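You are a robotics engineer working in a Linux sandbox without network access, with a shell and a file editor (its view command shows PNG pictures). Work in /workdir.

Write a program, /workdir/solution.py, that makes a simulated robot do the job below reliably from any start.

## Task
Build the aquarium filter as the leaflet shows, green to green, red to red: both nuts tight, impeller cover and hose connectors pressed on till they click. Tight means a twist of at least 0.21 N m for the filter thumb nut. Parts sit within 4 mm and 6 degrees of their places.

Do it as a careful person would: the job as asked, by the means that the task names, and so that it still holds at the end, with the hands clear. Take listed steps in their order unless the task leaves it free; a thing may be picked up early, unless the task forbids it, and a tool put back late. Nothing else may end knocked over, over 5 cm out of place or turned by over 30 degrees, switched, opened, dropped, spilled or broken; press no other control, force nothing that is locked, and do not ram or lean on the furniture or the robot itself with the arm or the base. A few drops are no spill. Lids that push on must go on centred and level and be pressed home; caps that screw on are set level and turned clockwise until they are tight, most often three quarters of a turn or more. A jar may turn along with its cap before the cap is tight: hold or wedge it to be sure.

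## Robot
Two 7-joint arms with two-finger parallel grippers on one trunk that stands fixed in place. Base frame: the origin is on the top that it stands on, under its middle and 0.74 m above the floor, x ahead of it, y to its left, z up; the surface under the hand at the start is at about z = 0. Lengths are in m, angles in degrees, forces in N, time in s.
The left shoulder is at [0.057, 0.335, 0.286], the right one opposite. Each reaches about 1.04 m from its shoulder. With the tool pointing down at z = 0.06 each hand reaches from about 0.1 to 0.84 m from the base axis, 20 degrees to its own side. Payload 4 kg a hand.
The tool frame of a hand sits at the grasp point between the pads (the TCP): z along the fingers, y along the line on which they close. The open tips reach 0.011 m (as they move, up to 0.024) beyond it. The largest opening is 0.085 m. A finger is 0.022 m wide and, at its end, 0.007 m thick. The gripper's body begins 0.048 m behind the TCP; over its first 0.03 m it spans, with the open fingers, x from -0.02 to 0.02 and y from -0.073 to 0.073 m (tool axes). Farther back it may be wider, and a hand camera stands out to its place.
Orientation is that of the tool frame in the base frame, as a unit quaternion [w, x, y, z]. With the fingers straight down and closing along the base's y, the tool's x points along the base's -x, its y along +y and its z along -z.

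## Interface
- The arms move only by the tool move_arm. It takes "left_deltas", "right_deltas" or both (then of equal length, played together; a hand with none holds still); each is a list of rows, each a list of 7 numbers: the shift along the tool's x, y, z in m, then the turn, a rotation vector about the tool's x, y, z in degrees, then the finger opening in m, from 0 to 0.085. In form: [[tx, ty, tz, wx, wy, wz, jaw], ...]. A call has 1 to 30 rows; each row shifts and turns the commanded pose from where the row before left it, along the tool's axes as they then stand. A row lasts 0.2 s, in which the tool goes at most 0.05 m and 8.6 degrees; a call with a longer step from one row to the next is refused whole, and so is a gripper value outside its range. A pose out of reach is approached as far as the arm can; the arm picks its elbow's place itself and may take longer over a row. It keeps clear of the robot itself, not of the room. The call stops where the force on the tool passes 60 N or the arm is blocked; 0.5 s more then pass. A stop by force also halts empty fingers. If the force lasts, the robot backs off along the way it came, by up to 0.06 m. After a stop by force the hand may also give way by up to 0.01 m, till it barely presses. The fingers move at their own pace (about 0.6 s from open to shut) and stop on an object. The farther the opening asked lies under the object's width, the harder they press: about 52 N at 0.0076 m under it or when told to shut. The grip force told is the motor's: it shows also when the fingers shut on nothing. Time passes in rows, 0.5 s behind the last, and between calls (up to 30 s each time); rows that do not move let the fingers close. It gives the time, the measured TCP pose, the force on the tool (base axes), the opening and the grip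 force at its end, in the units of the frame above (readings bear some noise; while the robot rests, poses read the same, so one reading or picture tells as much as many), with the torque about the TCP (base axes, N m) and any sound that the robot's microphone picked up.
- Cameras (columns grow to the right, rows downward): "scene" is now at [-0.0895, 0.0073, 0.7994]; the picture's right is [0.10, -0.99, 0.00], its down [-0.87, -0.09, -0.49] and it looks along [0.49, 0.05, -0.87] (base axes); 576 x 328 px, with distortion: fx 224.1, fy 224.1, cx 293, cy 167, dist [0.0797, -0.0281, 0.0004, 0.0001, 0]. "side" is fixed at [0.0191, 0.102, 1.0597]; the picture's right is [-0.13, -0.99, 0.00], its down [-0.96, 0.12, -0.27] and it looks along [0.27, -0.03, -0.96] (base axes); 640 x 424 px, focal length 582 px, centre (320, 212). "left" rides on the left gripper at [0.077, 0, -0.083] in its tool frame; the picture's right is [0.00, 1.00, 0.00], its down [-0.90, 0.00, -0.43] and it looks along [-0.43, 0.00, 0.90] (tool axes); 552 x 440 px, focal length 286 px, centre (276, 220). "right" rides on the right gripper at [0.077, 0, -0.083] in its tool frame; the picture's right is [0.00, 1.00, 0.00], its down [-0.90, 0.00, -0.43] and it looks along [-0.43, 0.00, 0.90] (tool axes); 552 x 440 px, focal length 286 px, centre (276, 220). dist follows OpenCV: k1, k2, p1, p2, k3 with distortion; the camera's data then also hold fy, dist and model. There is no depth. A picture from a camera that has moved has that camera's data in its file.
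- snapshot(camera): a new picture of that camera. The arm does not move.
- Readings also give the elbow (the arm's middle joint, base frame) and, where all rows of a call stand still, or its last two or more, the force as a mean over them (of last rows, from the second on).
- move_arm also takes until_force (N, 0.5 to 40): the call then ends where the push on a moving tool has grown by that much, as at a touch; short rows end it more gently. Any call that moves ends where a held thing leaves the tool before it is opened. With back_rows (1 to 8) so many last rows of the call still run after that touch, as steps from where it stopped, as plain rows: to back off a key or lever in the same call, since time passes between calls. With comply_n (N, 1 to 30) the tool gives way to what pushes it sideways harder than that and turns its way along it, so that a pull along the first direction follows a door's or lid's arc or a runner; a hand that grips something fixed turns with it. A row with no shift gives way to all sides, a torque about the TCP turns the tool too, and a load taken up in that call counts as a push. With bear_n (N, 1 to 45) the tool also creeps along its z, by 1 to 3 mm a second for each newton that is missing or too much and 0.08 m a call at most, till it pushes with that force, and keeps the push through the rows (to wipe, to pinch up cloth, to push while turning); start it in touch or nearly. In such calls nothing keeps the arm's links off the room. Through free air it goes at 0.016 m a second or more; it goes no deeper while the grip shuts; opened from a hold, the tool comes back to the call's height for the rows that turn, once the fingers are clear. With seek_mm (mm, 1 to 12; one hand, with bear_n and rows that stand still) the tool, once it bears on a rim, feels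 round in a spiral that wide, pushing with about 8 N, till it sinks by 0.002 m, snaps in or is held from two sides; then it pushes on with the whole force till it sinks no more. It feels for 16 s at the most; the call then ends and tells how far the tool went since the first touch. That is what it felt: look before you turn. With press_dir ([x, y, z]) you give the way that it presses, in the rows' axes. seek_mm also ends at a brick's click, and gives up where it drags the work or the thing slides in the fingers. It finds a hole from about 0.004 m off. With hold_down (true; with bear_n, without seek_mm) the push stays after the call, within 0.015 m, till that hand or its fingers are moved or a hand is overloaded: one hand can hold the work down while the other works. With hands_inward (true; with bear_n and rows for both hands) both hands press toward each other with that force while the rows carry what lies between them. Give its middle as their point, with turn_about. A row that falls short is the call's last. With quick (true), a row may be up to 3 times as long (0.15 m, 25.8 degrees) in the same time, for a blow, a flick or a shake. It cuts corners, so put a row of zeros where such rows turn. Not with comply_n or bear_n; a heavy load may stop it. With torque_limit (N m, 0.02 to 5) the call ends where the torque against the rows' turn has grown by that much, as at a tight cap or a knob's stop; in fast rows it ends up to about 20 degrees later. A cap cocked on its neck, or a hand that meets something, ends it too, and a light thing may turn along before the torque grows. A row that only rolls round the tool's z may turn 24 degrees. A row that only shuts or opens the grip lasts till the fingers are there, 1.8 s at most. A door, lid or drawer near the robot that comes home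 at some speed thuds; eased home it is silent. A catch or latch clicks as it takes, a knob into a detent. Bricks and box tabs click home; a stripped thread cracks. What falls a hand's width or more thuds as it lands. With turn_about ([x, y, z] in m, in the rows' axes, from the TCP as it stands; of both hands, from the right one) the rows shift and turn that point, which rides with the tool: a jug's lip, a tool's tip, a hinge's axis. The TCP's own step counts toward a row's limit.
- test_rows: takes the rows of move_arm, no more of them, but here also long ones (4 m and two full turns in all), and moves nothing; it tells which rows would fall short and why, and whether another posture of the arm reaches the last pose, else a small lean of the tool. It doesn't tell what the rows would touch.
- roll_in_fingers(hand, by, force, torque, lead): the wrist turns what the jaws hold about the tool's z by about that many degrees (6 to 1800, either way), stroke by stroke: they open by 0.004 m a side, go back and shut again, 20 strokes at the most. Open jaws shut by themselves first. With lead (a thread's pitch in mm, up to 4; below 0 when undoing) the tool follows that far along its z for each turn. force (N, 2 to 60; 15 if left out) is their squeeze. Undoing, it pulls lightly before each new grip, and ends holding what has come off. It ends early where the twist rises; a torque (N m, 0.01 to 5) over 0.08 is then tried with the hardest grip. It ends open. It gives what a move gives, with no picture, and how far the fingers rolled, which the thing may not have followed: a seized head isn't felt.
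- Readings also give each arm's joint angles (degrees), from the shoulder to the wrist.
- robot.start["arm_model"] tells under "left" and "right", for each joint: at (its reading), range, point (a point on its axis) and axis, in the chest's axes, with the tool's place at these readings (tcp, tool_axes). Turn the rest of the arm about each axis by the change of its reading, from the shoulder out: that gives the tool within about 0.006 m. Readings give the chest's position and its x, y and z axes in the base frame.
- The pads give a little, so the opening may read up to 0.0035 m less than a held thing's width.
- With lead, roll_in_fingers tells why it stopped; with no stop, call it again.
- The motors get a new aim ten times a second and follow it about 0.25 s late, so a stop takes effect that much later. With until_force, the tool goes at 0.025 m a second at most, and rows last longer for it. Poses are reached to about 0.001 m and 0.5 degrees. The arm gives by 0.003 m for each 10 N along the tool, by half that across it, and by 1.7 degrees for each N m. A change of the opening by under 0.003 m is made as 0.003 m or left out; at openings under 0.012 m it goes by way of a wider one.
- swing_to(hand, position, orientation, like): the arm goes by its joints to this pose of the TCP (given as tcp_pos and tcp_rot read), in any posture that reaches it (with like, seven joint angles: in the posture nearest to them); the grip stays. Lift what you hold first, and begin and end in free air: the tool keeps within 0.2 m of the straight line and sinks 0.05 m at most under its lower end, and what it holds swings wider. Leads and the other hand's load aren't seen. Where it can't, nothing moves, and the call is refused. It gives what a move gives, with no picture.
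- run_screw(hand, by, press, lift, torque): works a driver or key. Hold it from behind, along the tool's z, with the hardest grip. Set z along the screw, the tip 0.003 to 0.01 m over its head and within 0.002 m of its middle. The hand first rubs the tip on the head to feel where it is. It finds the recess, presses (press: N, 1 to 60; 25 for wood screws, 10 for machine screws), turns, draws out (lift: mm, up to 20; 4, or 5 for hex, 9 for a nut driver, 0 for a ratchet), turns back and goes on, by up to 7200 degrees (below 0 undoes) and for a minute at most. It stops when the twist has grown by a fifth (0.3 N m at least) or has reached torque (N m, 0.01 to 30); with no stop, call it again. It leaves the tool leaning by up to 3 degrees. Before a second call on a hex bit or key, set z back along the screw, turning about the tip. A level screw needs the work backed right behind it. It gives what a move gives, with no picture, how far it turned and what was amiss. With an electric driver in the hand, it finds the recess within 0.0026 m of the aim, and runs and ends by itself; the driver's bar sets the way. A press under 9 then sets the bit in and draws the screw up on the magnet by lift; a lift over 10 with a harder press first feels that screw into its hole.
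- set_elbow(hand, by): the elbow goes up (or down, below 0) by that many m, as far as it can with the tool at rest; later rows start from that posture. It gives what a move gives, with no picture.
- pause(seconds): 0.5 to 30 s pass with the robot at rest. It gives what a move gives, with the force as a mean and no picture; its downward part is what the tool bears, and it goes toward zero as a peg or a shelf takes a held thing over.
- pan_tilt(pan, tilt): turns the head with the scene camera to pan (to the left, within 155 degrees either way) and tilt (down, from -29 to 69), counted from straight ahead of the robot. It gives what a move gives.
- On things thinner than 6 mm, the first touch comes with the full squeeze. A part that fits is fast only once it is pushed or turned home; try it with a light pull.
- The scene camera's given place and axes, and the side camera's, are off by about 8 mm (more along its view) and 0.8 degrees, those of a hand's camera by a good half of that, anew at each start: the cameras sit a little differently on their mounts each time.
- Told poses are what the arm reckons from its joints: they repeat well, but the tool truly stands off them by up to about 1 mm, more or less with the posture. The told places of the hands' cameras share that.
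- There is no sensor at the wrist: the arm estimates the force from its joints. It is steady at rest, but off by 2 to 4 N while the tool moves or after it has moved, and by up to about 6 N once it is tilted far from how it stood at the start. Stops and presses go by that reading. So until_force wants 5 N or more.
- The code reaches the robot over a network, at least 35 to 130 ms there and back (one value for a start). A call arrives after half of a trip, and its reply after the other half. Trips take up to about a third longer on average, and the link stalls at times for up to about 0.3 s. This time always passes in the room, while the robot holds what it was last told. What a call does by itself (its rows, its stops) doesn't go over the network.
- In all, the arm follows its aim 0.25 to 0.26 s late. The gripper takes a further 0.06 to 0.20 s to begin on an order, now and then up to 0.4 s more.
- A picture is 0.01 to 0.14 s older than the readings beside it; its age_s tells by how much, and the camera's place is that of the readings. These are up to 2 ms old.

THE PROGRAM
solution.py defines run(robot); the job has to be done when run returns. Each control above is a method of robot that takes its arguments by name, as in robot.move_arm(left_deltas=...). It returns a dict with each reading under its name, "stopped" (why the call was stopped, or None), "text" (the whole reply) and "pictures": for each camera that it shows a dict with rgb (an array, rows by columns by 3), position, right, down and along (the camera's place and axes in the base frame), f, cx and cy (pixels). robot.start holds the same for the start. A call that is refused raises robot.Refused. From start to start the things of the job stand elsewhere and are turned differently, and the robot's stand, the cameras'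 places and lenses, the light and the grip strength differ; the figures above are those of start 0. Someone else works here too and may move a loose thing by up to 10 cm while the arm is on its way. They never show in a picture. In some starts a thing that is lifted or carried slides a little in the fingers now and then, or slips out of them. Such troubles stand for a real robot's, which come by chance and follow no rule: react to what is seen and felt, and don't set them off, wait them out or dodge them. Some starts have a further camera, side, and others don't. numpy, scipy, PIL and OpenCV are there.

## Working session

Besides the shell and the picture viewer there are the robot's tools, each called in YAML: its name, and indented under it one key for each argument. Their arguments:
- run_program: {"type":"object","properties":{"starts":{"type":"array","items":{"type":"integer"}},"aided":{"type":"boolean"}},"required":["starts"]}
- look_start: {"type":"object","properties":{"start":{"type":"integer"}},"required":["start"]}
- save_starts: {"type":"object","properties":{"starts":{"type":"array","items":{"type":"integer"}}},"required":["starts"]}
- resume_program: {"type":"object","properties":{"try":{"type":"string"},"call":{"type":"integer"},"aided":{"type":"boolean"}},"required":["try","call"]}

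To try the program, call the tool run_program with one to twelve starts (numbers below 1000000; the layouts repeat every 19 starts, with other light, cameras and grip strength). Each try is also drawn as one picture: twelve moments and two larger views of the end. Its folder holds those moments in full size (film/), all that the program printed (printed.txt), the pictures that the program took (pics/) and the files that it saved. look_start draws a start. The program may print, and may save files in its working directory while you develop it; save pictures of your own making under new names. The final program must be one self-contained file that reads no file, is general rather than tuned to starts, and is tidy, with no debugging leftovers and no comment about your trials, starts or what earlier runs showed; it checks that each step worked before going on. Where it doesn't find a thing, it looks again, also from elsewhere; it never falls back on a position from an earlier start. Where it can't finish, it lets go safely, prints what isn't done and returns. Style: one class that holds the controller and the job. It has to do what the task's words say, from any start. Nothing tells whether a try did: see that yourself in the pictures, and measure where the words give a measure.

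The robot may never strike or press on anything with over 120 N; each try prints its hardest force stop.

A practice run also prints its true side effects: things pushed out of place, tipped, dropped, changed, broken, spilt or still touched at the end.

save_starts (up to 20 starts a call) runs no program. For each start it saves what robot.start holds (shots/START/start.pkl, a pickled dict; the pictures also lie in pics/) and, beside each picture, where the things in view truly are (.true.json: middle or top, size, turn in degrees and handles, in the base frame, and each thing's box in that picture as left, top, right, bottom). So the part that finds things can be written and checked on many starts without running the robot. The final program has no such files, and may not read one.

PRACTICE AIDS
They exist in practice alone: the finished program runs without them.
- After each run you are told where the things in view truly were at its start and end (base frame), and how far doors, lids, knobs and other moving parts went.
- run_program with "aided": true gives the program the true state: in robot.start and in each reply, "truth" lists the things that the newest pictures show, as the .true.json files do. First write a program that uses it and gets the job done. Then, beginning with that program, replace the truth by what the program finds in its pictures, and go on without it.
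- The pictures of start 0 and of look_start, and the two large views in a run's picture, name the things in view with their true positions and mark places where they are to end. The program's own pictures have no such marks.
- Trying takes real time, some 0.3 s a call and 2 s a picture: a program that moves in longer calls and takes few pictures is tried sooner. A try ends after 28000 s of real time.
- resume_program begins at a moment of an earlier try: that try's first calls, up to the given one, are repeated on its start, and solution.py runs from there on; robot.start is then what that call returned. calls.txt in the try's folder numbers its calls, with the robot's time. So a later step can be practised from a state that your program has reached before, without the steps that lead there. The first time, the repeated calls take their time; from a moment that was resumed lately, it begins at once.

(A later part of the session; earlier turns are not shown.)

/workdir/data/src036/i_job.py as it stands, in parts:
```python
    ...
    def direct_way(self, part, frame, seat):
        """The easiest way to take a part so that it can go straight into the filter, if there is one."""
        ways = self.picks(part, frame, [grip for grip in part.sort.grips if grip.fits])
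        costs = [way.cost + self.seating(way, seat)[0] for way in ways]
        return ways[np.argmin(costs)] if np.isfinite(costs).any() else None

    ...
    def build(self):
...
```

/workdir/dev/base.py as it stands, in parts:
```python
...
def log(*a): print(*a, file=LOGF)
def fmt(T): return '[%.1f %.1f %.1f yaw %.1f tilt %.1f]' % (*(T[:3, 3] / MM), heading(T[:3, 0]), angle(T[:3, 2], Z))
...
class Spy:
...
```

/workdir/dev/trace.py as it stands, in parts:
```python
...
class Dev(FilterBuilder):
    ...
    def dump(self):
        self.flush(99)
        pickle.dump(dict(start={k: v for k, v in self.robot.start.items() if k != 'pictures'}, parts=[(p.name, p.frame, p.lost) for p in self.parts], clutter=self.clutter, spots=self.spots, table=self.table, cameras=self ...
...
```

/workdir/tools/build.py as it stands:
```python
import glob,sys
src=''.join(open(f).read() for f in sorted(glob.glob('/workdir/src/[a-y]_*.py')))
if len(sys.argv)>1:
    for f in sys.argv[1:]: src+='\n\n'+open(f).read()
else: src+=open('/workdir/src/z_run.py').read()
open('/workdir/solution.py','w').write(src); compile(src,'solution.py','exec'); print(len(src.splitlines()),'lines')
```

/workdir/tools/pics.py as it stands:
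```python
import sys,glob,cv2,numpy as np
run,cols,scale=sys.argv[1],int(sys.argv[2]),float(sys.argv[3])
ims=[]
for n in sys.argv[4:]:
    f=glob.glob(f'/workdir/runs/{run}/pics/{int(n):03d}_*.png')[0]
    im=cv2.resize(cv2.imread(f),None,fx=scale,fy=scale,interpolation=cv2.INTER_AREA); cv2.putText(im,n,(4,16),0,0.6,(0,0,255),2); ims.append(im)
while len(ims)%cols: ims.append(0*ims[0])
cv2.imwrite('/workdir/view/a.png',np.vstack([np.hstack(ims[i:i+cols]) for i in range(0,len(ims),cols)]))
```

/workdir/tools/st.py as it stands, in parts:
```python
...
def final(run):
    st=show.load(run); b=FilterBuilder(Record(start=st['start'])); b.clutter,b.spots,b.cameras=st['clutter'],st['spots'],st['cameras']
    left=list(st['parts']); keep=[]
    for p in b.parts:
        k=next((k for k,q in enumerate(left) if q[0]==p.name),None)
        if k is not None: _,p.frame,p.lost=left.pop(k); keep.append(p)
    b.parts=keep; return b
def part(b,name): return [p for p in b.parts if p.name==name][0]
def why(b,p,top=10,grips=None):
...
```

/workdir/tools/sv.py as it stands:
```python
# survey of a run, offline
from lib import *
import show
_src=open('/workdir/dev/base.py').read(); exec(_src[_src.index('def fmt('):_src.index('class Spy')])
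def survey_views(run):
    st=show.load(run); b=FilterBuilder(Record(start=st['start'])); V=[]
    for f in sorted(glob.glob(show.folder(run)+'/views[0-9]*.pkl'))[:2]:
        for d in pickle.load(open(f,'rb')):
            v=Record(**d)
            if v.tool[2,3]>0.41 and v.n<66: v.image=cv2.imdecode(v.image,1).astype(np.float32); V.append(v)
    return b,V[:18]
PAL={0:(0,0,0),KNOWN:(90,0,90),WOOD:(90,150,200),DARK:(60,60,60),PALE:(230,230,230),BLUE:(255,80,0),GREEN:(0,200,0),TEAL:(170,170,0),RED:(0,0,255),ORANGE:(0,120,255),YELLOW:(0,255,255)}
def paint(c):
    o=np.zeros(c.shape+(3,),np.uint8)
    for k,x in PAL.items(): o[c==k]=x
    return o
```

View /workdir/runs/036_start1023/film.png

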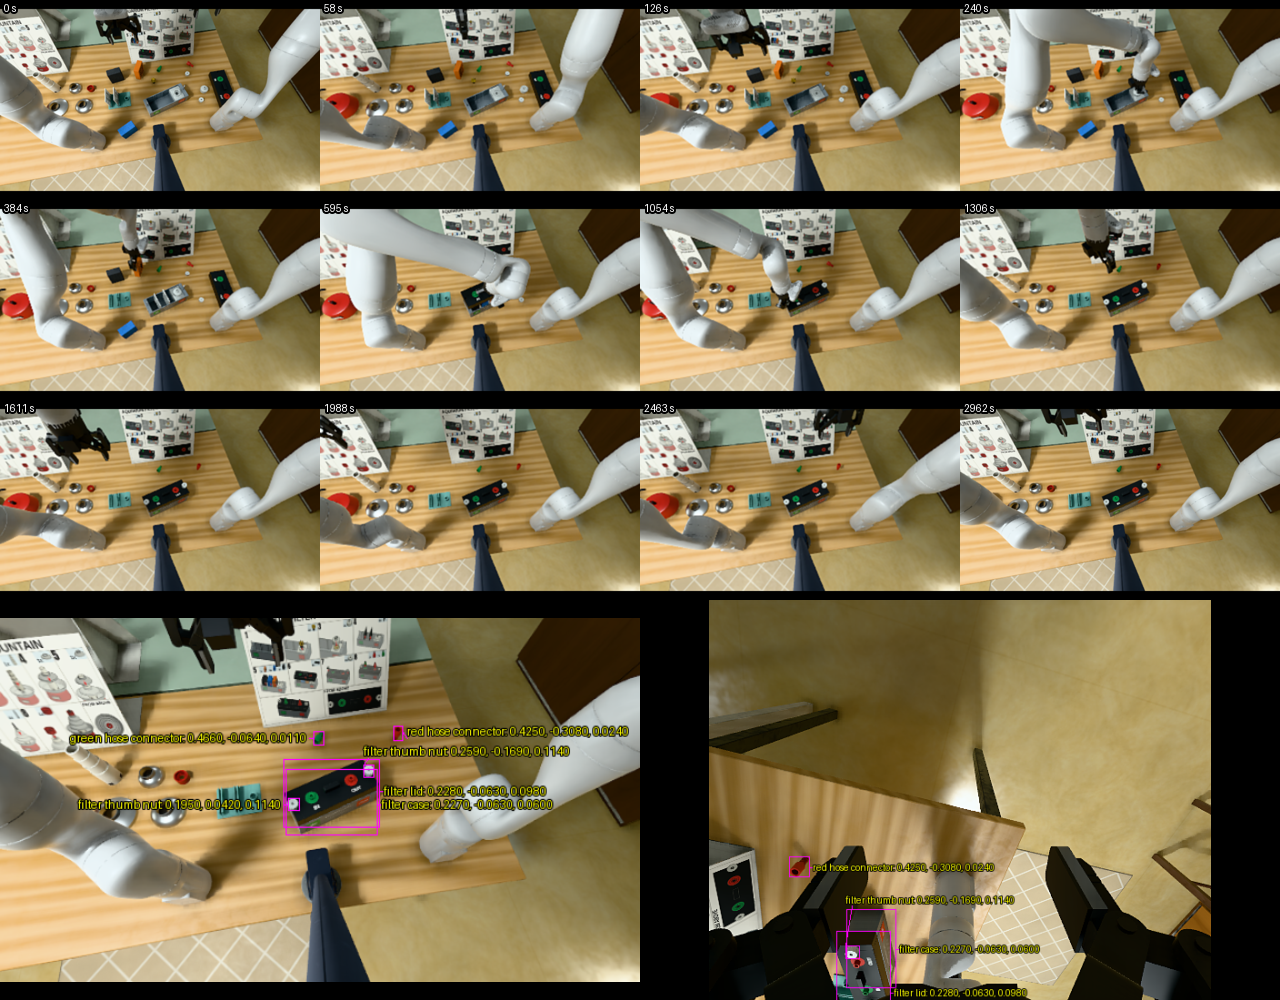

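```bash
cd /workdir && sed -n 421,500p runs/036_start1023/calls.txt | cut -c1-40 | tr '\n' ';'; echo; ls runs/036_start1023/pics | grep png | sed 's/_/ /' | sort -n | awk '$1>420 && $1<600 {printf "%s%s ", $1, substr($2,1,1)}'; cat src/d_find.py
```

```text
421 1052.0 s roll_in_fingers;422 1052.7 s move_arm;423 1053.7 s move_arm;424 1054.8 s move_arm;425 1056.1 s move_arm;426 1057.4 s move_arm;427 1065.1 s swing_to;428 1069.3 s swing_to;429 1074.2 s move_arm;430 1075.3 s pause;431 1075.3 s snapshot;432 1077.9 s move_arm;433 1078.9 s pause;434 1079.0 s snapshot;435 1079.9 s move_arm;436 1081.7 s move_arm;437 1083.3 s move_arm;438 1085.1 s move_arm;439 1086.2 s pause;440 1086.2 s snapshot;441 1086.4 s test_rows;442 1093.0 s move_arm;443 1095.4 s move_arm;444 1096.1 s move_arm;445 1097.2 s pause;446 1097.2 s snapshot;447 1099.4 s pause;448 1099.5 s test_rows;449 1099.6 s test_rows;450 1106.2 s move_arm;451 1110.7 s move_arm;452 1115.5 s move_arm;453 1116.5 s move_arm;454 1117.6 s move_arm;455 1118.9 s move_arm;456 1120.2 s move_arm;457 1121.2 s move_arm;458 1134.4 s swing_to;459 1135.5 s pause;460 1135.5 s snapshot;461 1145.5 s swing_to;462 1146.5 s pause;463 1146.6 s snapshot;464 1151.4 s swing_to;465 1152.5 s pause;466 1152.5 s snapshot;467 1162.0 s swing_to;468 1163.0 s pause;469 1163.1 s snapshot;470 1174.3 s swing_to;471 1175.3 s pause;472 1175.4 s snapshot;473 1181.0 s swing_to;474 1182.1 s pause;475 1182.1 s snapshot;476 1188.4 s swing_to;477 1189.4 s pause;478 1189.5 s snapshot;479 1198.7 s swing_to;480 1199.8 s pause;481 1199.8 s snapshot;482 1202.8 s swing_to;483 1203.8 s pause;484 1203.9 s snapshot;485 1206.7 s swing_to;486 1207.8 s pause;487 1207.8 s snapshot;488 1210.7 s swing_to;489 1211.8 s pause;490 1211.9 s snapshot;491 1216.8 s swing_to;492 1217.9 s pause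;493 1218.0 s snapshot;494 1223.5 s swing_to;495 1224.6 s pause;496 1224.7 s snapshot;497 1232.6 s swing_to;498 1235.9 s swing_to;499 1237.0 s pause;500 1237.0 s snapshot;
424l 430l 435l 438l 459l 462l 468l 473l 476l 499r 502r 508r 514r 529r 532r 535r 538r 542r 545r 548r 551r 554r 557r 560r 563r 566r 571l 574l 577l 580l 583l 586l 589l 592l 595l 

# ---------------------------------------------------------------- finding things by their colours

def table_balance(images):
    """Gains that bring the table, which fills most of the pictures, to its usual colour."""
    pixels = np.concatenate([image[::4, ::4].reshape(-1, 3) for image in images])
    hue, strength, value = cv2.cvtColor(pixels[None] / 255, cv2.COLOR_RGB2HSV)[0].T
    return WOOD_COLOUR / np.median(pixels[(abs(hue - 35) < 12) & (abs(strength - 0.55) < 0.25) & (value > 0.25)], 0)


def colours_in(image):
    """The class of each pixel of a balanced picture."""
    hue, strength, value = cv2.split(cv2.cvtColor(cv2.GaussianBlur(image, (0, 0), 0.6) / 255, cv2.COLOR_RGB2HSV))
    table = np.quantile(np.r_[hue[(abs(hue - 36) < 12) & (strength > 0.35) & (value > 0.3)], [35] * 500], 0.3)
    vivid = strength + 0.42 * value
    rules = ((DARK, value < 0.2),
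             (BLUE, (abs(hue - 212) < 17) & (strength > 0.55) & (strength * value > 0.22)),
             (GREEN, (abs(hue - 122) < 30) & (strength > 0.4)),
             (TEAL, (abs(hue - 168) < 20) & (strength > 0.2)),
             (RED, (abs(hue - 188) > 175) & (strength > 0.4)),
             (ORANGE, (strength > 0.5) & (hue < np.where(vivid > 1.1, 33, 26))),
             (YELLOW, (hue > table + 5) & (hue < 65) & (vivid > 0.93)),
             (WOOD, (abs(hue - 40) < 20) & (strength > np.maximum(0.3, 0.8 - value / 2))),
             (DARK, value < 0.37))
    return np.select([rule for _, rule in rules], [colour for colour, _ in rules], PALE).astype(np.uint16)


def silhouette(view, form, frame):
    """Which pixels a posed shape covers."""
    mask = np.zeros(view.image.shape[:2], np.uint8)
    for solid in form.solids:
        points = carry(frame, outline(solid, 0.01)[:, 0] if solid.radii is not None else corners(solid))
        if (carry(inverse(view.frame), points)[:, 2] > 0.005).all():
            cv2.fillConvexPoly(mask, cv2.convexHull(np.rint(project(view, points)).astype(np.int32)), 1)
    return mask


def grown(mask, pixels):
    return cv2.dilate(mask.astype(np.uint8), np.ones((2 * pixels + 1,) * 2, np.uint8)) > 0


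def level_map(view, values, height):
    """What a picture shows of a level plane, on the grid of the table's map; zero where it shows nothing."""
    plane = np.array([[CELL, 0, MAP_CORNER[0]], [0, CELL, MAP_CORNER[1]], [0, 0, height], [0, 0, 1]])
    lens = np.array([[view.focal, 0, view.centre[0]], [0, view.focal, view.centre[1]], [0, 0, 1]])
    homography = lens @ (inverse(view.frame) @ plane)[:3]
    ahead = np.add.outer(np.arange(MAP_SIZE[1]) * homography[2, 1], np.arange(MAP_SIZE[0]) * homography[2, 0])
    flags = cv2.INTER_NEAREST | cv2.WARP_INVERSE_MAP
    return cv2.warpPerspective(values, homography, MAP_SIZE, flags=flags) * (ahead + homography[2, 2] > 0)


def count_views(views, colours, height):
    """For each cell of a level plane, how many views show one of the colours there, and how many show it at all."""
    shown = np.array([level_map(view, view.wiped, height) for view in views])
    return ((shown & colours) > 0).sum(0), (shown > KNOWN).sum(0)


def shaded(colours):
    """Pale things look dark in a shadow."""
    return colours | DARK if colours & PALE else colours


def guesses(sort, rest, views):
    """Poses at which cuts through a resting part lie on its colours while the space round them does not."""
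    reach, cuts = round(sort.size / CELL) + 4, []
    for mark in sort.marks:
        points = carry(rest, mark.skin)
        for height in np.quantile(points[:, 2], (0.15, 0.85)):
            cut = np.zeros((2 * reach + 1,) * 2, np.float32)
            near = np.rint(16 * (points[np.abs(points[:, 2] - height) < 0.006, :2] / CELL + reach))
            cv2.fillConvexPoly(cut, cv2.convexHull(near.astype(np.int32)), 1, shift=4)
            around = grown(cut, 3) & ~grown(cut, 1)
            hits, seen = count_views(views, shaded(mark.colours), height)
            cuts.append((np.float32(hits / (seen + 0.5)), np.float32(cut / cut.sum() - 0.7 * around / around.sum())))
    yaws = range(0, 360, 10 if reach < 20 else 6)
    turns = [cv2.getRotationMatrix2D((reach, reach), -yaw, 1) for yaw in yaws]
    scores = np.array([sum(cv2.filter2D(votes, -1, cv2.warpAffine(cut, turned, cut.shape)) for votes, cut in cuts)
                       for turned in turns]) / len(cuts)
    best = scores.max(0)
    peaks = np.argwhere((best == cv2.dilate(best, np.ones((7, 7)))) & (best > 0.2))
    for row, column in sorted(peaks, key=lambda peak: -best[tuple(peak)])[:6]:
        place = pose(*MAP_CORNER + CELL * np.array([column, row])) @ turn(Z, yaws[scores[:, row, column].argmax()])
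        yield best[row, column], place @ rest
        if len(sort.twins) == 1 or sort.round and abs(rest[2, 2]) < 0.9:
            yield best[row, column], place @ turn(Z, 180) @ rest


def colours_at(view, points):
    """The colours that a view shows at points; zero where they are out of sight."""
    pixels = project(view, points)[None].astype(np.float32)
    return cv2.remap(view.colours, pixels, None, cv2.INTER_NEAREST)[0] * visible(view, points)


def views_on(sort, frame, views):
    """The views that show a posed part best, and the largest share of it that any of them shows."""
    points = carry(frame, sort.skin[::1 + len(sort.skin) // 40])
    shares = np.array([(colours_at(view, points) > 0).mean() for view in views])
    worth = shares / [np.linalg.norm(view.frame[:3, 3] - frame[:3, 3]) for view in views]
    return [views[k] for k in np.argsort(-worth)[:5] if worth[k] >= 0.3 * worth.max()], shares.max()


def fill(sort, frame, views):
    """Share of a posed part and of its marks that the views show in the right colours."""
    shares = []
    for mark in sort.marks:
        inner = carry(frame, 0.8 * mark.skin[::1 + len(mark.skin) // 150] + 0.2 * mark.skin.mean(0))
        shown = np.concatenate([colours_at(view, inner) for view in views])
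        shares.append((((shown & shaded(mark.colours)) > 0).sum() + 3) / ((shown > 0).sum() + 4))
    return np.mean(shares)


def surroundings(view, form, frame):
    """Which pixels lie just outside a posed shape."""
    mask = silhouette(view, form, frame)
    return grown(mask, 6) & ~grown(mask, 2)


def lightness(sort, frame, views):
    """How bright a posed part looks against what lies round it."""
    inner, outer = ([view.image[(region(view, sort.form, frame) > 0) & (view.colours > 0), 1] for view in views]
                    for region in (silhouette, surroundings))
    return np.median(np.concatenate([[1], *inner])) / (np.median(np.concatenate([[0], *outer])) + 1)


def match(sort, frame, views, freedom, reach=12):
    """Fits a part near a pose on the views that show it best, and tells whether it is there."""
    views = views_on(sort, frame, views)[0]
    found = fit(sort.form, frame, views, freedom, reach)
    found.fill = fill(sort, found.frame, views)
    found.there = found.score > 0.42 and found.fill > (0.25 if found.score > 0.68 and found.count > 50 else 0.5)
    found.there = found.there and (sort.colours != PALE or lightness(sort, found.frame, views) > 0.7)
    found.worth = found.score + found.fill / 2
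    return found


def play(sort, frame, shift, lift=0.0):
    """Freedom of a part to shift, to turn by as much as moves its outline that far, and to lean unless it stands flat.

    Of the round parts only the impeller shows how it is turned about its axis.
    """
    spin = 0 if sort.round and abs(frame[2, 2]) > 0.9 else math.degrees(shift / sort.size)
    freedom = loose(frame, shift, spin, lift, 0.05 if frame[2, 2] > 0.9 and frame[2, 3] < 0.003 else 1.5)
    return np.r_[freedom, [[0, 0, 0, 0, 0, min(0.3, shift / 0.008)]]] if sort.form is IMPELLER else freedom


def adrift(sort, shift):
    """Freedom of a part to shift, and to turn about its middle by as much as moves its outline a little farther."""
    return np.diag([shift] * 3 + [1.3 * shift / sort.size] * 3) @ adjoint(pose(*sort.middle)).T


def propped(sort, frame, things, view):
    """Whether a posed part lies close by one of the things, and sinks neither into the table nor into a known part."""
    core = carry(frame, (sort.skin + sort.middle) / 2)
    sunk = max((distance(form, carry(inverse(place), core)) < 0).mean() for form, place in view.hiders)
    return (sunk < 0.15 and carry(frame, sort.skin)[:, 2].min() > -0.004
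            and (distance(sort.form, carry(inverse(frame), things[:, :3])) - things[:, 3]).min() < 0.015)


def best_of(matches):
    return max((found for found in matches if found.there), key=lambda found: found.worth, default=None)


def halo(sort, frame, views):
    """Share of the space round a posed part that the views show in the part's colours."""
    around = np.concatenate([view.wiped[surroundings(view, sort.form, frame)] for view in views])
    return ((around & sort.colours) > 0).sum() / ((around > 0).sum() + 1)


def signs(view, colours, clutter):
    """How much each pixel speaks for a thing of these colours: most where it has one that nothing known accounts for."""
    shown, behind = view.colours & shaded(colours), np.zeros(view.colours.shape, bool)
    pixels = np.rint(project(view, clutter[:, :3])).astype(int)[:, ::-1]
    behind[tuple(pixels[((pixels >= 0) & (pixels < behind.shape)).all(1)].T)] = True
    usual = view.usual | grown(behind, 6) * np.uint16(PALE | DARK)
    strange = cv2.morphologyEx(np.uint8((shown & ~usual) > 0), cv2.MORPH_CLOSE, np.ones((5, 5))) > 0
    rules = [strange, (shown & colours) > 0, (shown > 0) | (view.colours == 0), view.wiped == KNOWN]
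    return cv2.GaussianBlur(np.float32(np.select(rules, [1, 0.15, 0, -0.3], -1)), (0, 0), 1)


def lumps(sort, views, area):
    """Places over an area of the map at which the views agree on a lump of a part's colours and size."""
    heights, size, levels = np.arange(0.006, 0.17, 2 * CELL), sort.size / CELL, []
    for height in heights:
        shown = np.array([level_map(view, np.mean(view.signs, 0), height) for view in views])
        votes = np.maximum(shown.sum(0) / ((shown != 0).sum(0) + 2), 0) ** 2
        levels.append(cv2.GaussianBlur(votes * area, (0, 0), size / 3) - cv2.blur(votes, (round(3 * size) | 1,) * 2))
    best = np.max(levels, 0)
    peaks = np.argwhere((best == cv2.dilate(best, np.ones((9, 9)))) & (best > 0.001))
    return [np.r_[MAP_CORNER + CELL * np.array([column, row]), heights[np.argmax([level[row, column] for level in levels])]]
            for row, column in sorted(peaks, key=lambda peak: -best[tuple(peak)])]


def tumbles(sort, views, place, tops, rest):
    """Poses near a place and on the map's tops at which a part's outline holds the most signs of it; the best first.

    The part is tilted as in the rest, or in any way if none is given.
    """
    rng = np.random.default_rng(0)
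    marks = [facets(mark.form, rng, 40 if k else 200) for k, mark in enumerate(sort.marks)]

    def rate(turns, places):
        surfaces = [(points - sort.middle) @ turns + places[:, None] for points, _ in marks]
        over = surfaces[0][..., 2] - tops[map_cells(surfaces[0])]
        score = -(over < -0.003).mean(1) / 2 - 5 * np.maximum(over.min(1), 0)
        score = score - 0.03 * ((places - place) ** 2).sum(1) / sort.size ** 2
        for view in views:
            sight = turns @ (view.frame[:3, 3] - place) / np.linalg.norm(view.frame[:3, 3] - place)
            for shown, surface, (_, normals) in zip(view.signs, surfaces, marks):
                score += (sample(shown, project(view, surface)) * np.abs(sight @ normals.T)).sum(1) / (200 * len(views))
        return score

    tilt, axes, kept = (LEVEL, np.ones(3), 40) if rest is None else (rest, Z, 6)
    turns = tilt[:3, :3].T @ Rotation.from_rotvec(axes * rng.uniform(-3.2, 3.2, (75 * kept, 3))).as_matrix()
    places = place + 0.25 * sort.size * rng.normal(size=(len(turns), 3))
    best = np.argsort(-rate(turns, places))[:kept]
    for spread in np.geomspace(0.3, 0.04, 14):
        parents = np.repeat(best, 20)
        steps = spread * rng.normal(size=(len(parents), 6))
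        steps[::20] = 0
        turns = turns[parents] @ Rotation.from_rotvec(axes * steps[:, :3]).as_matrix()
        places = places[parents] + 0.4 * sort.size * steps[:, 3:]
        scores = rate(turns, places)
        best = scores.reshape(kept, 20).argmax(1) + 20 * np.arange(kept)
    return [pose(*places[k], turns[k].T) @ pose(*-sort.middle) for k in sorted(best, key=lambda k: -scores[k])]


def alike(sort, first, second):
    """Whether a part looks much the same at two poses."""
    turned = (angle(first[:3, 2], second[:3, 2]) / 2 if sort.round
              else min(gap_between(first, second @ twin)[1] for twin in sort.twins))
    return turned < 10 and np.linalg.norm(carry(first, sort.middle) - carry(second, sort.middle)) < 0.008


def odd_guesses(sort, views, things):
    """The likeliest poses of a part that leans on one of the things or lies on top of it, fitted to the edges in view."""
    for view in views:
        view.signs = [signs(view, mark.colours, things[things[:, 3] > 0]) for mark in sort.marks]
    tops, chosen = cv2.erode(relief(things, 2 * CELL), np.ones((5, 5))), []
    for place, count in zip(lumps(sort, views, relief(things, sort.size) > 0), (8, 4, 3)):
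        best = views_on(sort, pose(*place - sort.middle), views)[0]
        for rest in [*sort.rests, None]:
            enough = len(chosen) + (count if rest is None else 1)
            for frame in tumbles(sort, best, place, tops, rest):
                if len(chosen) < enough and not any(alike(sort, frame, other) for other in chosen):
                    chosen.append(frame)
    return [match(sort, frame, views, adrift(sort, 0.004)).frame for frame in chosen]


def hunt(sort, views, likely, free, things=None, seat=None):
    """Looks for a part on the free cells of the table: at the likely poses, and all over in any way that it can lie there.

    Given the things on the table, it also looks on and against them, and given the part's seat, in that.
    """
    def rated(found, doubt=0.0):
        best, share = views_on(sort, found.frame, views)
        found.halo = halo(sort, found.frame, best)
        found.worth -= found.halo / 2 + 4 / (found.count + 1) + doubt
        found.there &= share > 0.15 and found.worth > 0.86 and (not doubt or found.score > 0.52 and found.count > 90)
        return found

    def lying(frame):
        found = rated(match(sort, frame, views, play(sort, frame, 0.004), 8))
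        found.there &= free[map_cells(carry(found.frame, sort.middle))]
        return found

    usual = list(map(lying, likely))
    if things is None and any(found.there and found.score > 0.55 for found in usual):
        return best_of(usual)
    ranked = sorted(((2 * score + fill(sort, frame, views_on(sort, frame, views)[0]), frame)
                     for rest in sort.rests for score, frame in guesses(sort, rest, views)), key=lambda guess: -guess[0])
    others = [lying(frame) for _, frame in ranked[:12]]
    if things is not None:
        odd = (match(sort, frame, views, adrift(sort, 0.002), 8) for frame in odd_guesses(sort, views, things))
        others += [rated(found, 0.06) for found in odd if propped(sort, found.frame, things, views[0])]
    if seat is not None:
        others += [rated(found, 0.03) for found in seat_fits(sort, seat, views)]
    return best_of(usual + [found for found in others if found.halo < 0.45])


def blank_out(view, balls):
    """Marks what the balls cover in a view as not shown."""
    local = carry(inverse(view.frame), balls[:, :3])
    for pixel, place, radius in zip(project(view, balls[:, :3]), local, balls[:, 3]):
        if place[2] > 0.12:
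            size = view.focal * radius * np.linalg.norm(place) / place[2] ** 2
            cv2.circle(view.colours, np.rint(pixel).astype(int).tolist(), round(size), 0, -1)


def wipe(views, sort, frame):
    """Marks a part as known in the views, so that it is not found again, and notes the colours that it accounts for."""
    for view in views:
        mask = grown(silhouette(view, sort.form, frame), 2) & (view.colours > 0)
        colours, counts = np.unique(view.colours[mask] & sort.colours, return_counts=True)
        view.wiped[mask] = KNOWN
        view.usual[mask] |= colours[counts > 0.2 * mask.sum()].sum().astype(np.uint16)
        view.hiders.append((sort.form, frame))


def leftovers(views):
    """Balls on the surface of all else that stands on the table ahead of the robot and shows in the views."""
    heights, solid = np.arange(0.008, 0.3, 2 * CELL), []
    support = np.broadcast_to(MAP_CORNER[0] + CELL * np.arange(MAP_SIZE[0]) > 0, MAP_SIZE[::-1])
    for level, height in enumerate(heights):
        wood, seen = count_views(views, WOOD | YELLOW, height)
        free = wood + (height > 0.04) * count_views(views, KNOWN, height)[0]
        filled = (seen - wood >= 2) & (free <= 0.25 * (seen - wood))
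        solid.append(support & (cv2.morphologyEx(np.uint8(filled), cv2.MORPH_OPEN, np.ones((3, 3))) > 0))
        support = grown(solid[-1], level % 2)
    solid = np.array(solid)[:, ::2, ::2]
    level, row, column = np.nonzero(solid & ~ndimage.binary_erosion(solid, border_value=1))
    return np.c_[MAP_CORNER + 2 * CELL * np.c_[column, row], heights[level], np.full(len(level), CELL)]


def hull_map(places):
    """Which cells of the table's map lie within the hull of the places."""
    cells = np.transpose(map_cells(np.asarray(places))[::-1]).astype(np.int32)
    return cv2.fillConvexPoly(np.zeros(MAP_SIZE[::-1], np.uint8), cv2.convexHull(cells), 1) > 0


def table_map(views, feet):
    """The cells of the table: among what stands on it, and where the views agree on the grain (on the floor they do not)."""
    grains = []
    for view in views:
        shown = np.float32(level_map(view, view.wiped, 0) == WOOD)
        shade = shown * level_map(view, cv2.GaussianBlur(view.image[..., 1], (0, 0), 1.5), 0)
        grains.append(shown * np.sign(shade * cv2.blur(shown, (7, 7)) - cv2.blur(shade, (7, 7))))
    count = np.abs(grains).sum(0)
    agreed = cv2.blur(np.sum(grains, 0) ** 2 - count - 0.4 * count * (count - 1), (15, 15)) > 0.4
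    cells = np.argwhere(cv2.morphologyEx(np.uint8(agreed), cv2.MORPH_OPEN, np.ones((11, 11))))
    return hull_map(np.r_[MAP_CORNER + CELL * cells[:, ::-1], np.array(feet)[:, :2]])


def table_spots(views, feet, table):
    """Places well inside the table's edge: among its things, or where the views show bare wood."""
    wood, seen = count_views(views, WOOD, 0)
    bare = cv2.blur(np.float32(wood > 0.5 * seen + 0.5), (31, 31)) > 0.9
    places = np.array(list(itertools.product(np.arange(0.1, 0.6, 0.03), np.arange(-0.8, 0.8, 0.03))))
    return places[((hull_map(feet) | bare) & ~grown(~table, 16))[map_cells(places)]]
```

```bash
cd /workdir && python3 tools/pics.py 036_start1023 4 0.62 499 502 508 514 529 532 535 538
```

```text
(no output)
```

View /workdir/view/a.png

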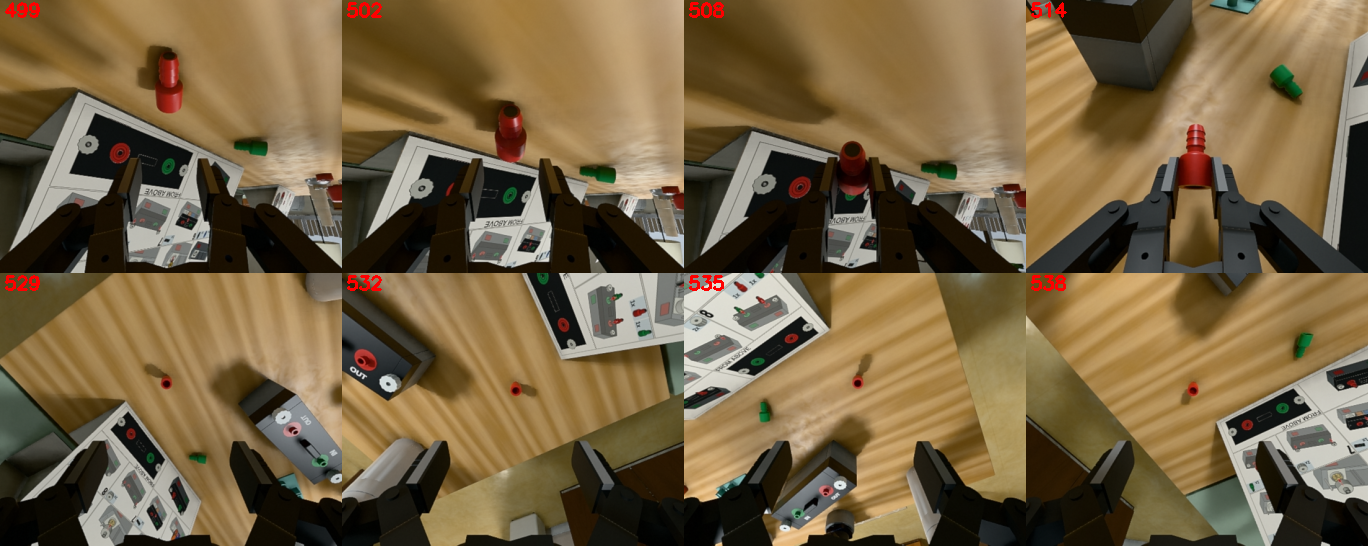

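```bash
cd /workdir && python3 - <<'E'
import cv2,glob,numpy as np
out=[]
for n,(x,y) in {529:(268,177),532:(281,188),535:(281,175),538:(268,187)}.items():
    im=cv2.imread(glob.glob(f'runs/036_start1023/pics/{n}_*.png')[0]); out.append(cv2.resize(im[y-30:y+30,x-30:x+30],None,fx=4,fy=4,interpolation=cv2.INTER_CUBIC))
cv2.imwrite('view/a.png',np.hstack(out))
E
ls runs/036_start1026/pics | grep png | sed 's/_/ /' | sort -n | awk '{printf "%s%s ", $1, substr($2,1,1)}'
```

```text
000l 000r 000s 000s 008r 012r 016r 020r 023r 027r 031r 035r 039r 044l 048l 052l 056l 059l 063l 066l 070l 074l 081r 084r 091r 096r 100r 110r 117l 120l 127l 132l 136l 153l 157l 173l 177l 180l 184l 188l 191l 194l 198l 203l 206l 213l 220l 231r 234r 237r 241r 247l 250l 257l 266l 270r 273r 277r 280r 283r 286r 290r 294r 297r 304r 310r 313r 324r 329r 344r 347r 352l 355l 358l 362l 365l 368l 373l 376l 382l 387l 390l 401l 407l 410l 416l 421l 424l 433l 439l 442l 448l 453l 456l 466l 471l 475l 481l 486l 489l 498l 503l 506l 513l 519l 522l 632l 637l 641l 647l 652l 655l 675l 678l 684l 689l 692l 713r 716r 722r 730r 741l 744l 751l 756l 759l 776l 779l 785l 790l 802r 805r 811r 817r 828l 831l 837l 842l 845l 
```

View /workdir/view/a.png

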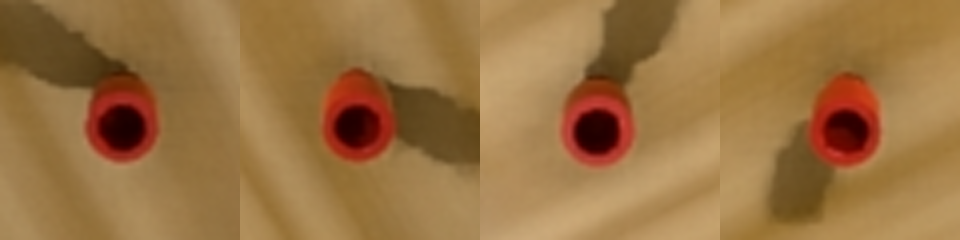

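View /workdir/runs/036_start1026/film.png

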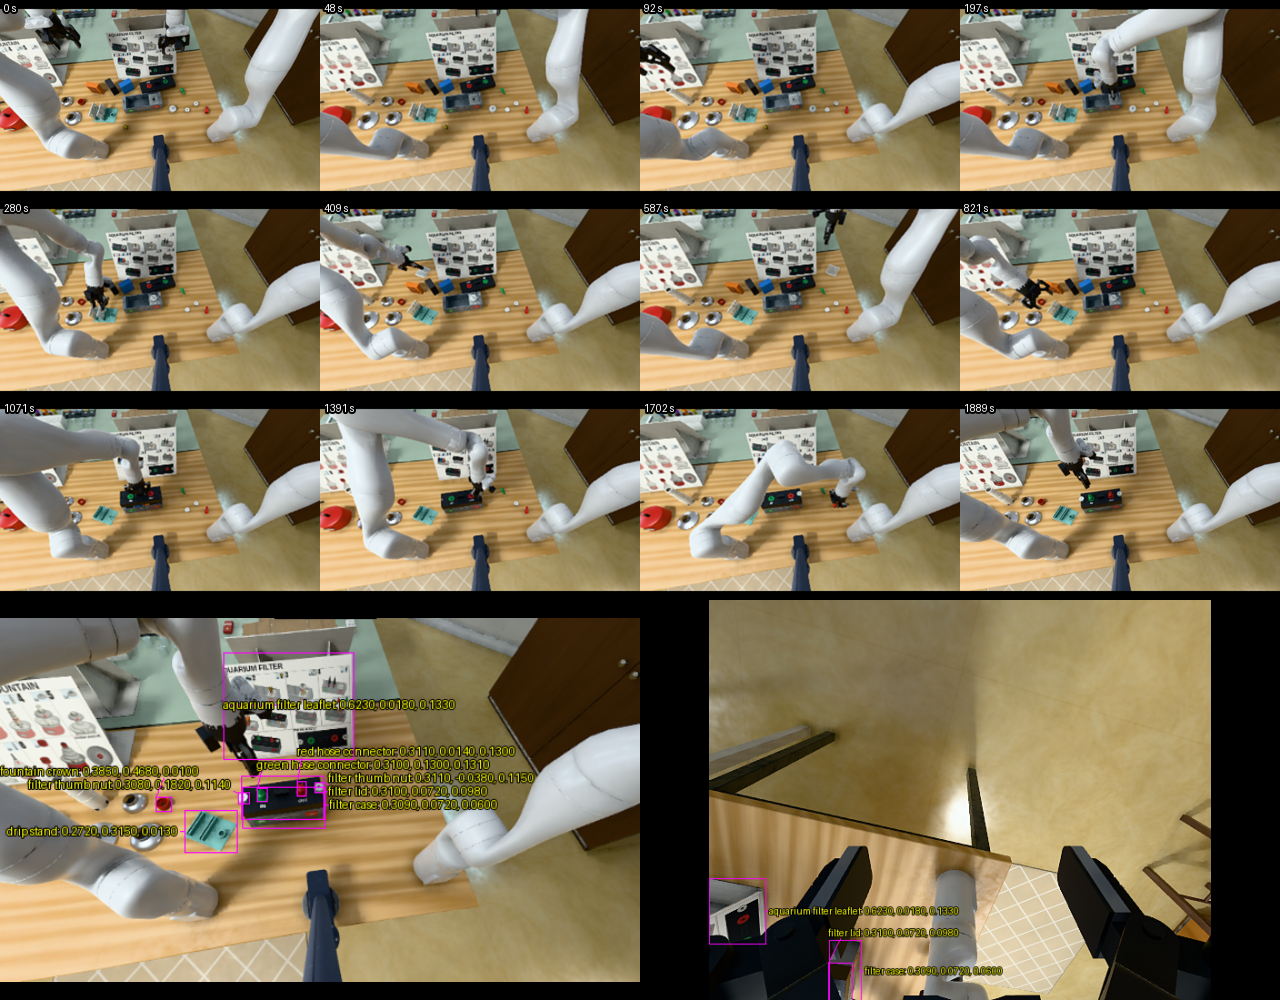

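```bash
cd /workdir && python3 tools/pics.py 036_start1026 4 0.62 153 157 173 188 203 206 213 220; sed -n 125,185p runs/036_start1026/calls.txt | cut -c1-40 | sed 's/move_arm/m/;s/snapshot/SNAP/;s/ s / /' | tr '\n' ';'
```

```text
125 274.7 swing_to;126 276.6 m;127 277.7 pause;128 277.7 SNAP;129 280.3 m;130 281.3 pause;131 281.4 SNAP;132 282.3 m;133 284.1 m;134 285.2 m;135 287.0 m;136 287.2 test_rows;137 291.7 m;138 298.3 m;139 305.1 m;140 306.2 m;141 307.4 m;142 308.6 m;143 309.6 m;144 312.7 swing_to;145 313.7 pause;146 313.8 SNAP;147 323.2 swing_to;148 324.2 pause;149 324.3 SNAP;150 329.2 swing_to;151 330.3 pause;152 330.3 SNAP;153 339.8 swing_to;154 340.9 pause;155 340.9 SNAP;156 358.7 swing_to;157 359.7 pause;158 359.8 SNAP;159 369.5 swing_to;160 370.6 pause;161 370.6 SNAP;162 375.9 swing_to;163 376.9 pause;164 377.0 SNAP;165 385.3 swing_to;166 386.4 pause;167 386.4 SNAP;168 404.4 swing_to;169 409.4 m;170 410.5 pause;171 410.5 SNAP;172 413.1 m;173 414.1 pause;174 414.1 SNAP;175 415.0 m;176 416.8 m;177 418.4 m;178 419.6 m;179 421.3 m;180 422.4 pause;181 422.4 SNAP;182 422.6 test_rows;183 429.1 m;184 435.5 m;185 436.2 m;
```

View /workdir/view/a.png

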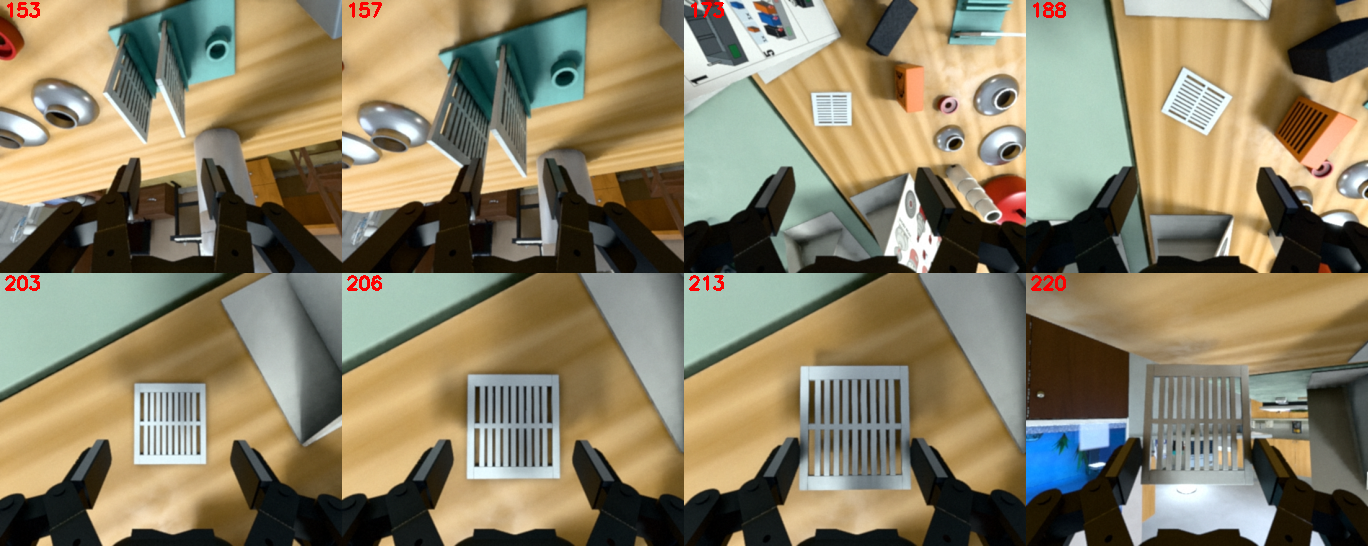

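```bash
cd /workdir && cat > dev/stop.py <<'E'
class Stop(Dev):
    def fetch(self, part, seat):
        if part.name == 'grid':
            for g in self.parts:
                if g.name == 'grid':
                    w = self.direct_way(g, g.frame, seat); log('GRID', fmt(g.frame), w and w.cost)
            raise KeyError('stop')
        return super().fetch(part, seat)
def run(robot):
    d = Stop(Spy(robot)); d.robot.dev = d
    try: d.build()
    except Exception: log(traceback.format_exc())
    d.dump()
E
python3 tools/build.py dev/base.py dev/trace.py dev/stop.py; cat tools/st.py
```

```text
2279 lines
# builder in the final state of a run
from sv import *
def final(run):
    st=show.load(run); b=FilterBuilder(Record(start=st['start'])); b.clutter,b.spots,b.cameras=st['clutter'],st['spots'],st['cameras']
    left=list(st['parts']); keep=[]
    for p in b.parts:
        k=next((k for k,q in enumerate(left) if q[0]==p.name),None)
        if k is not None: _,p.frame,p.lost=left.pop(k); keep.append(p)
    b.parts=keep; return b
def part(b,name): return [p for p in b.parts if p.name==name][0]
def why(b,p,top=10,grips=None):
    print(p.name,fmt(p.frame)); rows=[]
    for grip in grips or p.sort.grips:
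        for k,t in enumerate([p.frame@t@grip.frame for t in p.sort.twins[:1 if grip.rough else None]]):
            if not points_down(t): continue
            t2=raised(t,max(0,MM-lowest(gripper(grip.width),t))); whole=gripper(min(OPEN,grip.width+.008),True)
            if lowest(whole,t2)<0: continue
            fr=[raised(t2,h) for h in (0,.02,.05,.1,.17)]; P=min((clearance(whole,fr,balls_on(q)).min(),q.name) for q in b.standing(p)); C=clearance(whole,fr,b.clutter).min()
            for h in HANDS:
                c=b.stances(h,[t2],0.17)[1].min(); c0=b.stances(h,[t2],0.08)[1].min()
                r=dict(parts=P,clutter=(C,''),body0=(clearance(whole,fr[:3],b.body(h)).min(),''),body=(clearance(whole,fr,b.body(h)).min(),''))
                rows.append((min(r['parts'][0],r['clutter'][0],r['body0'][0])-(0.02 if c0>20 else 0),h[0],grip.lean,'w%.0f'%(grip.width/MM),'toolz',t2[:3,2].round(2),'x',t2[:3,0].round(1),'cost %.1f %.1f'%(c0,c),{a:(round(x/MM),n) if n else round(x/MM) for a,(x,n) in r.items()}))
    for r in sorted(rows,key=lambda r:-r[0])[:top]: print('  ',*r[1:])
```

run_program:
  starts: [1026]
  aided: true

```text
start 1026: the program ran to its end; ended at 266 s after 123 calls; force stops 0; side effects: none; picture: runs/037_start1026/film.png
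truly, at the start (base frame, m): filter case middle [0.309, 0.07, 0.06], turned -89.0 degrees; filter impeller middle [0.166, 0.185, 0.022], turned 175.0 degrees; filter grid middle [0.282, 0.359, 0.05], turned -102.0 degrees; filter grid middle [0.273, 0.315, 0.05], turned -102.0 degrees; black filter foam middle [0.45, 0.264, 0.045], turned -62.0 degrees; blue filter foam middle [0.441, 0.169, 0.045], turned -152.0 degrees; carbon cartridge middle [0.456, 0.374, 0.045], turned 159.0 degrees; filter lid middle [0.44, -0.038, 0.028], turned 100.0 degrees; impeller cover middle [0.247, -0.113, 0.017], turned -145.0 degrees; filter thumb nut middle [0.228, -0.203, 0.009], turned 85.0 degrees; filter thumb nut middle [0.262, -0.269, 0.009], turned -164.0 degrees; green hose connector middle [0.367, -0.205, 0.011], turned -158.0 degrees; red hose connector middle [0.211, -0.326, 0.011], turned -21.0 degrees; aquarium filter leaflet middle [0.623, 0.018, 0.133], turned -91.0 degrees; fountain crown middle [0.385, 0.468, 0.01], turned -90.0 degrees; small fountain tier middle [0.405, 0.56, 0.017], turned -90.0 degrees
truly, at the end (base frame, m): filter case middle [0.309, 0.07, 0.06], turned -89.0 degrees; filter impeller middle [0.31, 0.0, 0.054], turned -150.0 degrees; filter grid middle [0.282, 0.359, 0.05], turned -102.0 degrees; filter grid middle [0.273, 0.315, 0.05], turned -102.0 degrees; black filter foam middle [0.45, 0.264, 0.045], turned -62.0 degrees; blue filter foam middle [0.441, 0.169, 0.045], turned -152.0 degrees; carbon cartridge middle [0.456, 0.374, 0.045], turned 159.0 degrees; filter lid middle [0.44, -0.038, 0.028], turned 100.0 degrees; impeller cover middle [0.31, 0.0, 0.077], turned -144.0 degrees; filter thumb nut middle [0.228, -0.203,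 0.009], turned 85.0 degrees; filter thumb nut middle [0.262, -0.269, 0.009], turned -164.0 degrees; green hose connector middle [0.367, -0.205, 0.011], turned -158.0 degrees; red hose connector middle [0.211, -0.326, 0.011], turned -21.0 degrees; aquarium filter leaflet middle [0.623, 0.018, 0.133], turned -91.0 degrees; drip stand middle [0.272, 0.311, 0.013], turned -102.0 degrees
```

```bash
cd /workdir && grep -E "^(GRID|calib|stock|SETB)" runs/037_start1026/log.txt | cut -c1-1500; cat > tools/t.py <<'E'
from st import *
b=final('037_start1026')
for p in b.parts:
    if p.name=='grid': why(b,p,5)
E
cd tools && OMP_NUM_THREADS=1 python3 t.py
```

```text
calib 0.93 (-2.92 1.13 0.07 | -0.10 0.28 -0.02) [1.25 1.18 1.09]
calib 0.93 (-0.68 0.43 -7.73 | -0.04 0.24 -0.18) [1.02 0.95 0.86]
stock 36s case [310.2 70.2 0.0 yaw -89.5 tilt 0.0] ERR 1.2 0.2 -0.0 tilt 0/0; lid [439.5 -37.3 0.0 yaw 99.8 tilt 0.0] ERR -0.5 0.7 -0.3 tilt 0/0; carbon cartridge [455.4 369.2 0.0 yaw 158.1 tilt 0.0] ERR -0.6 -4.8 -0.0 tilt 0/0 BAD; blue foam [442.6 168.7 -0.3 yaw 27.4 tilt 0.0] ERR 1.6 -0.3 -0.5 tilt 0/0; black foam [412.4 240.8 38.9 yaw 118.5 tilt 89.2] ERR 1.7 -1.8 -5.4 tilt 89/0 BAD; stand [274.3 311.1 0.0 yaw -103.1 tilt 0.0] ERR 2.3 0.1 -0.0 tilt 0/0; grid [277.4 310.3 5.0 yaw -103.0 tilt 1.9] ERR 4.9 -3.3 -0.0 tilt 2/2 BAD; grid [275.3 313.8 5.0 yaw -102.9 tilt 1.2] ERR 3.1 -0.8 -0.0 tilt 1/2 BAD; cover [246.0 -112.8 0.0 yaw 180.0 tilt 0.0] ERR -1.0 0.2 -0.5 tilt 0/0; nut [261.3 -268.3 0.0 yaw 0.0 tilt 0.0] ERR -0.7 0.7 -0.5 tilt 0/0; nut [227.3 -202.3 0.0 yaw -0.0 tilt 0.0] ERR -0.7 0.7 -0.5 tilt 0/0; impeller [165.7 185.9 0.0 yaw 114.1 tilt 0.0] ERR -0.3 0.9 -0.5 tilt 0/0; red connector [188.6 -316.2 15.8 yaw 158.7 tilt 100.5] ERR -0.4 1.2 0.4 tilt 101/101; green connector [388.4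 -195.4 15.8 yaw 22.5 tilt 100.8] ERR -0.3 0.6 0.3 tilt 101/101;
GRID [277.4 310.3 5.0 yaw -103.0 tilt 1.9] 29.659721032404065
GRID [275.3 313.8 5.0 yaw -102.9 tilt 1.2] 31.241364842884874
grid [277.4 310.3 5.0 yaw -103.0 tilt 1.9]
   l 30 w80 toolz [ 0.1   0.46 -0.88] x [-0.2 -0.9 -0.5] cost 2.5 2.5 {'parts': (1, 'grid'), 'clutter': 40, 'body0': 40, 'body': 40}
   r 30 w80 toolz [ 0.1   0.46 -0.88] x [-0.2 -0.9 -0.5] cost 1.0 1.1 {'parts': (1, 'grid'), 'clutter': 40, 'body0': 40, 'body': 40}
   l 30 w80 toolz [ 0.1   0.46 -0.88] x [-0.2 -0.9 -0.5] cost 2.5 2.5 {'parts': (1, 'grid'), 'clutter': 40, 'body0': 40, 'body': 40}
   r 30 w80 toolz [ 0.1   0.46 -0.88] x [-0.2 -0.9 -0.5] cost 1.0 1.1 {'parts': (1, 'grid'), 'clutter': 40, 'body0': 40, 'body': 40}
   l 30 w80 toolz [ 0.1   0.46 -0.88] x [0.2 0.9 0.5] cost 2.9 2.9 {'parts': (1, 'grid'), 'clutter': 40, 'body0': 40, 'body': 40}
grid [275.3 313.8 5.0 yaw -102.9 tilt 1.2]
   l 45 w80 toolz [-0.17 -0.7  -0.7 ] x [ 0.1  0.7 -0.7] cost 0.9 0.9 {'parts': (1, 'grid'), 'clutter': 40, 'body0': 40, 'body': 40}
   l 30 w80 toolz [-0.13 -0.49 -0.86] x [ 0.2  0.8 -0.5] cost 1.6 1.6 {'parts': (1, 'grid'), 'clutter': 40, 'body0': 40, 'body': 40}
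   l 30 w80 toolz [-0.13 -0.49 -0.86] x [-0.2 -0.8  0.5] cost 1.9 1.9 {'parts': (1, 'grid'), 'clutter': 40, 'body0': 40, 'body': 40}
   l 45 w80 toolz [-0.17 -0.7  -0.7 ] x [-0.1 -0.7  0.7] cost 1.5 1.5 {'parts': (1, 'grid'), 'clutter': 40, 'body0': 40, 'body': 40}
   l 30 w80 toolz [-0.13 -0.49 -0.86] x [ 0.2  0.8 -0.5] cost 1.6 1.6 {'parts': (1, 'grid'), 'clutter': 40, 'body0': 40, 'body': 40}
```

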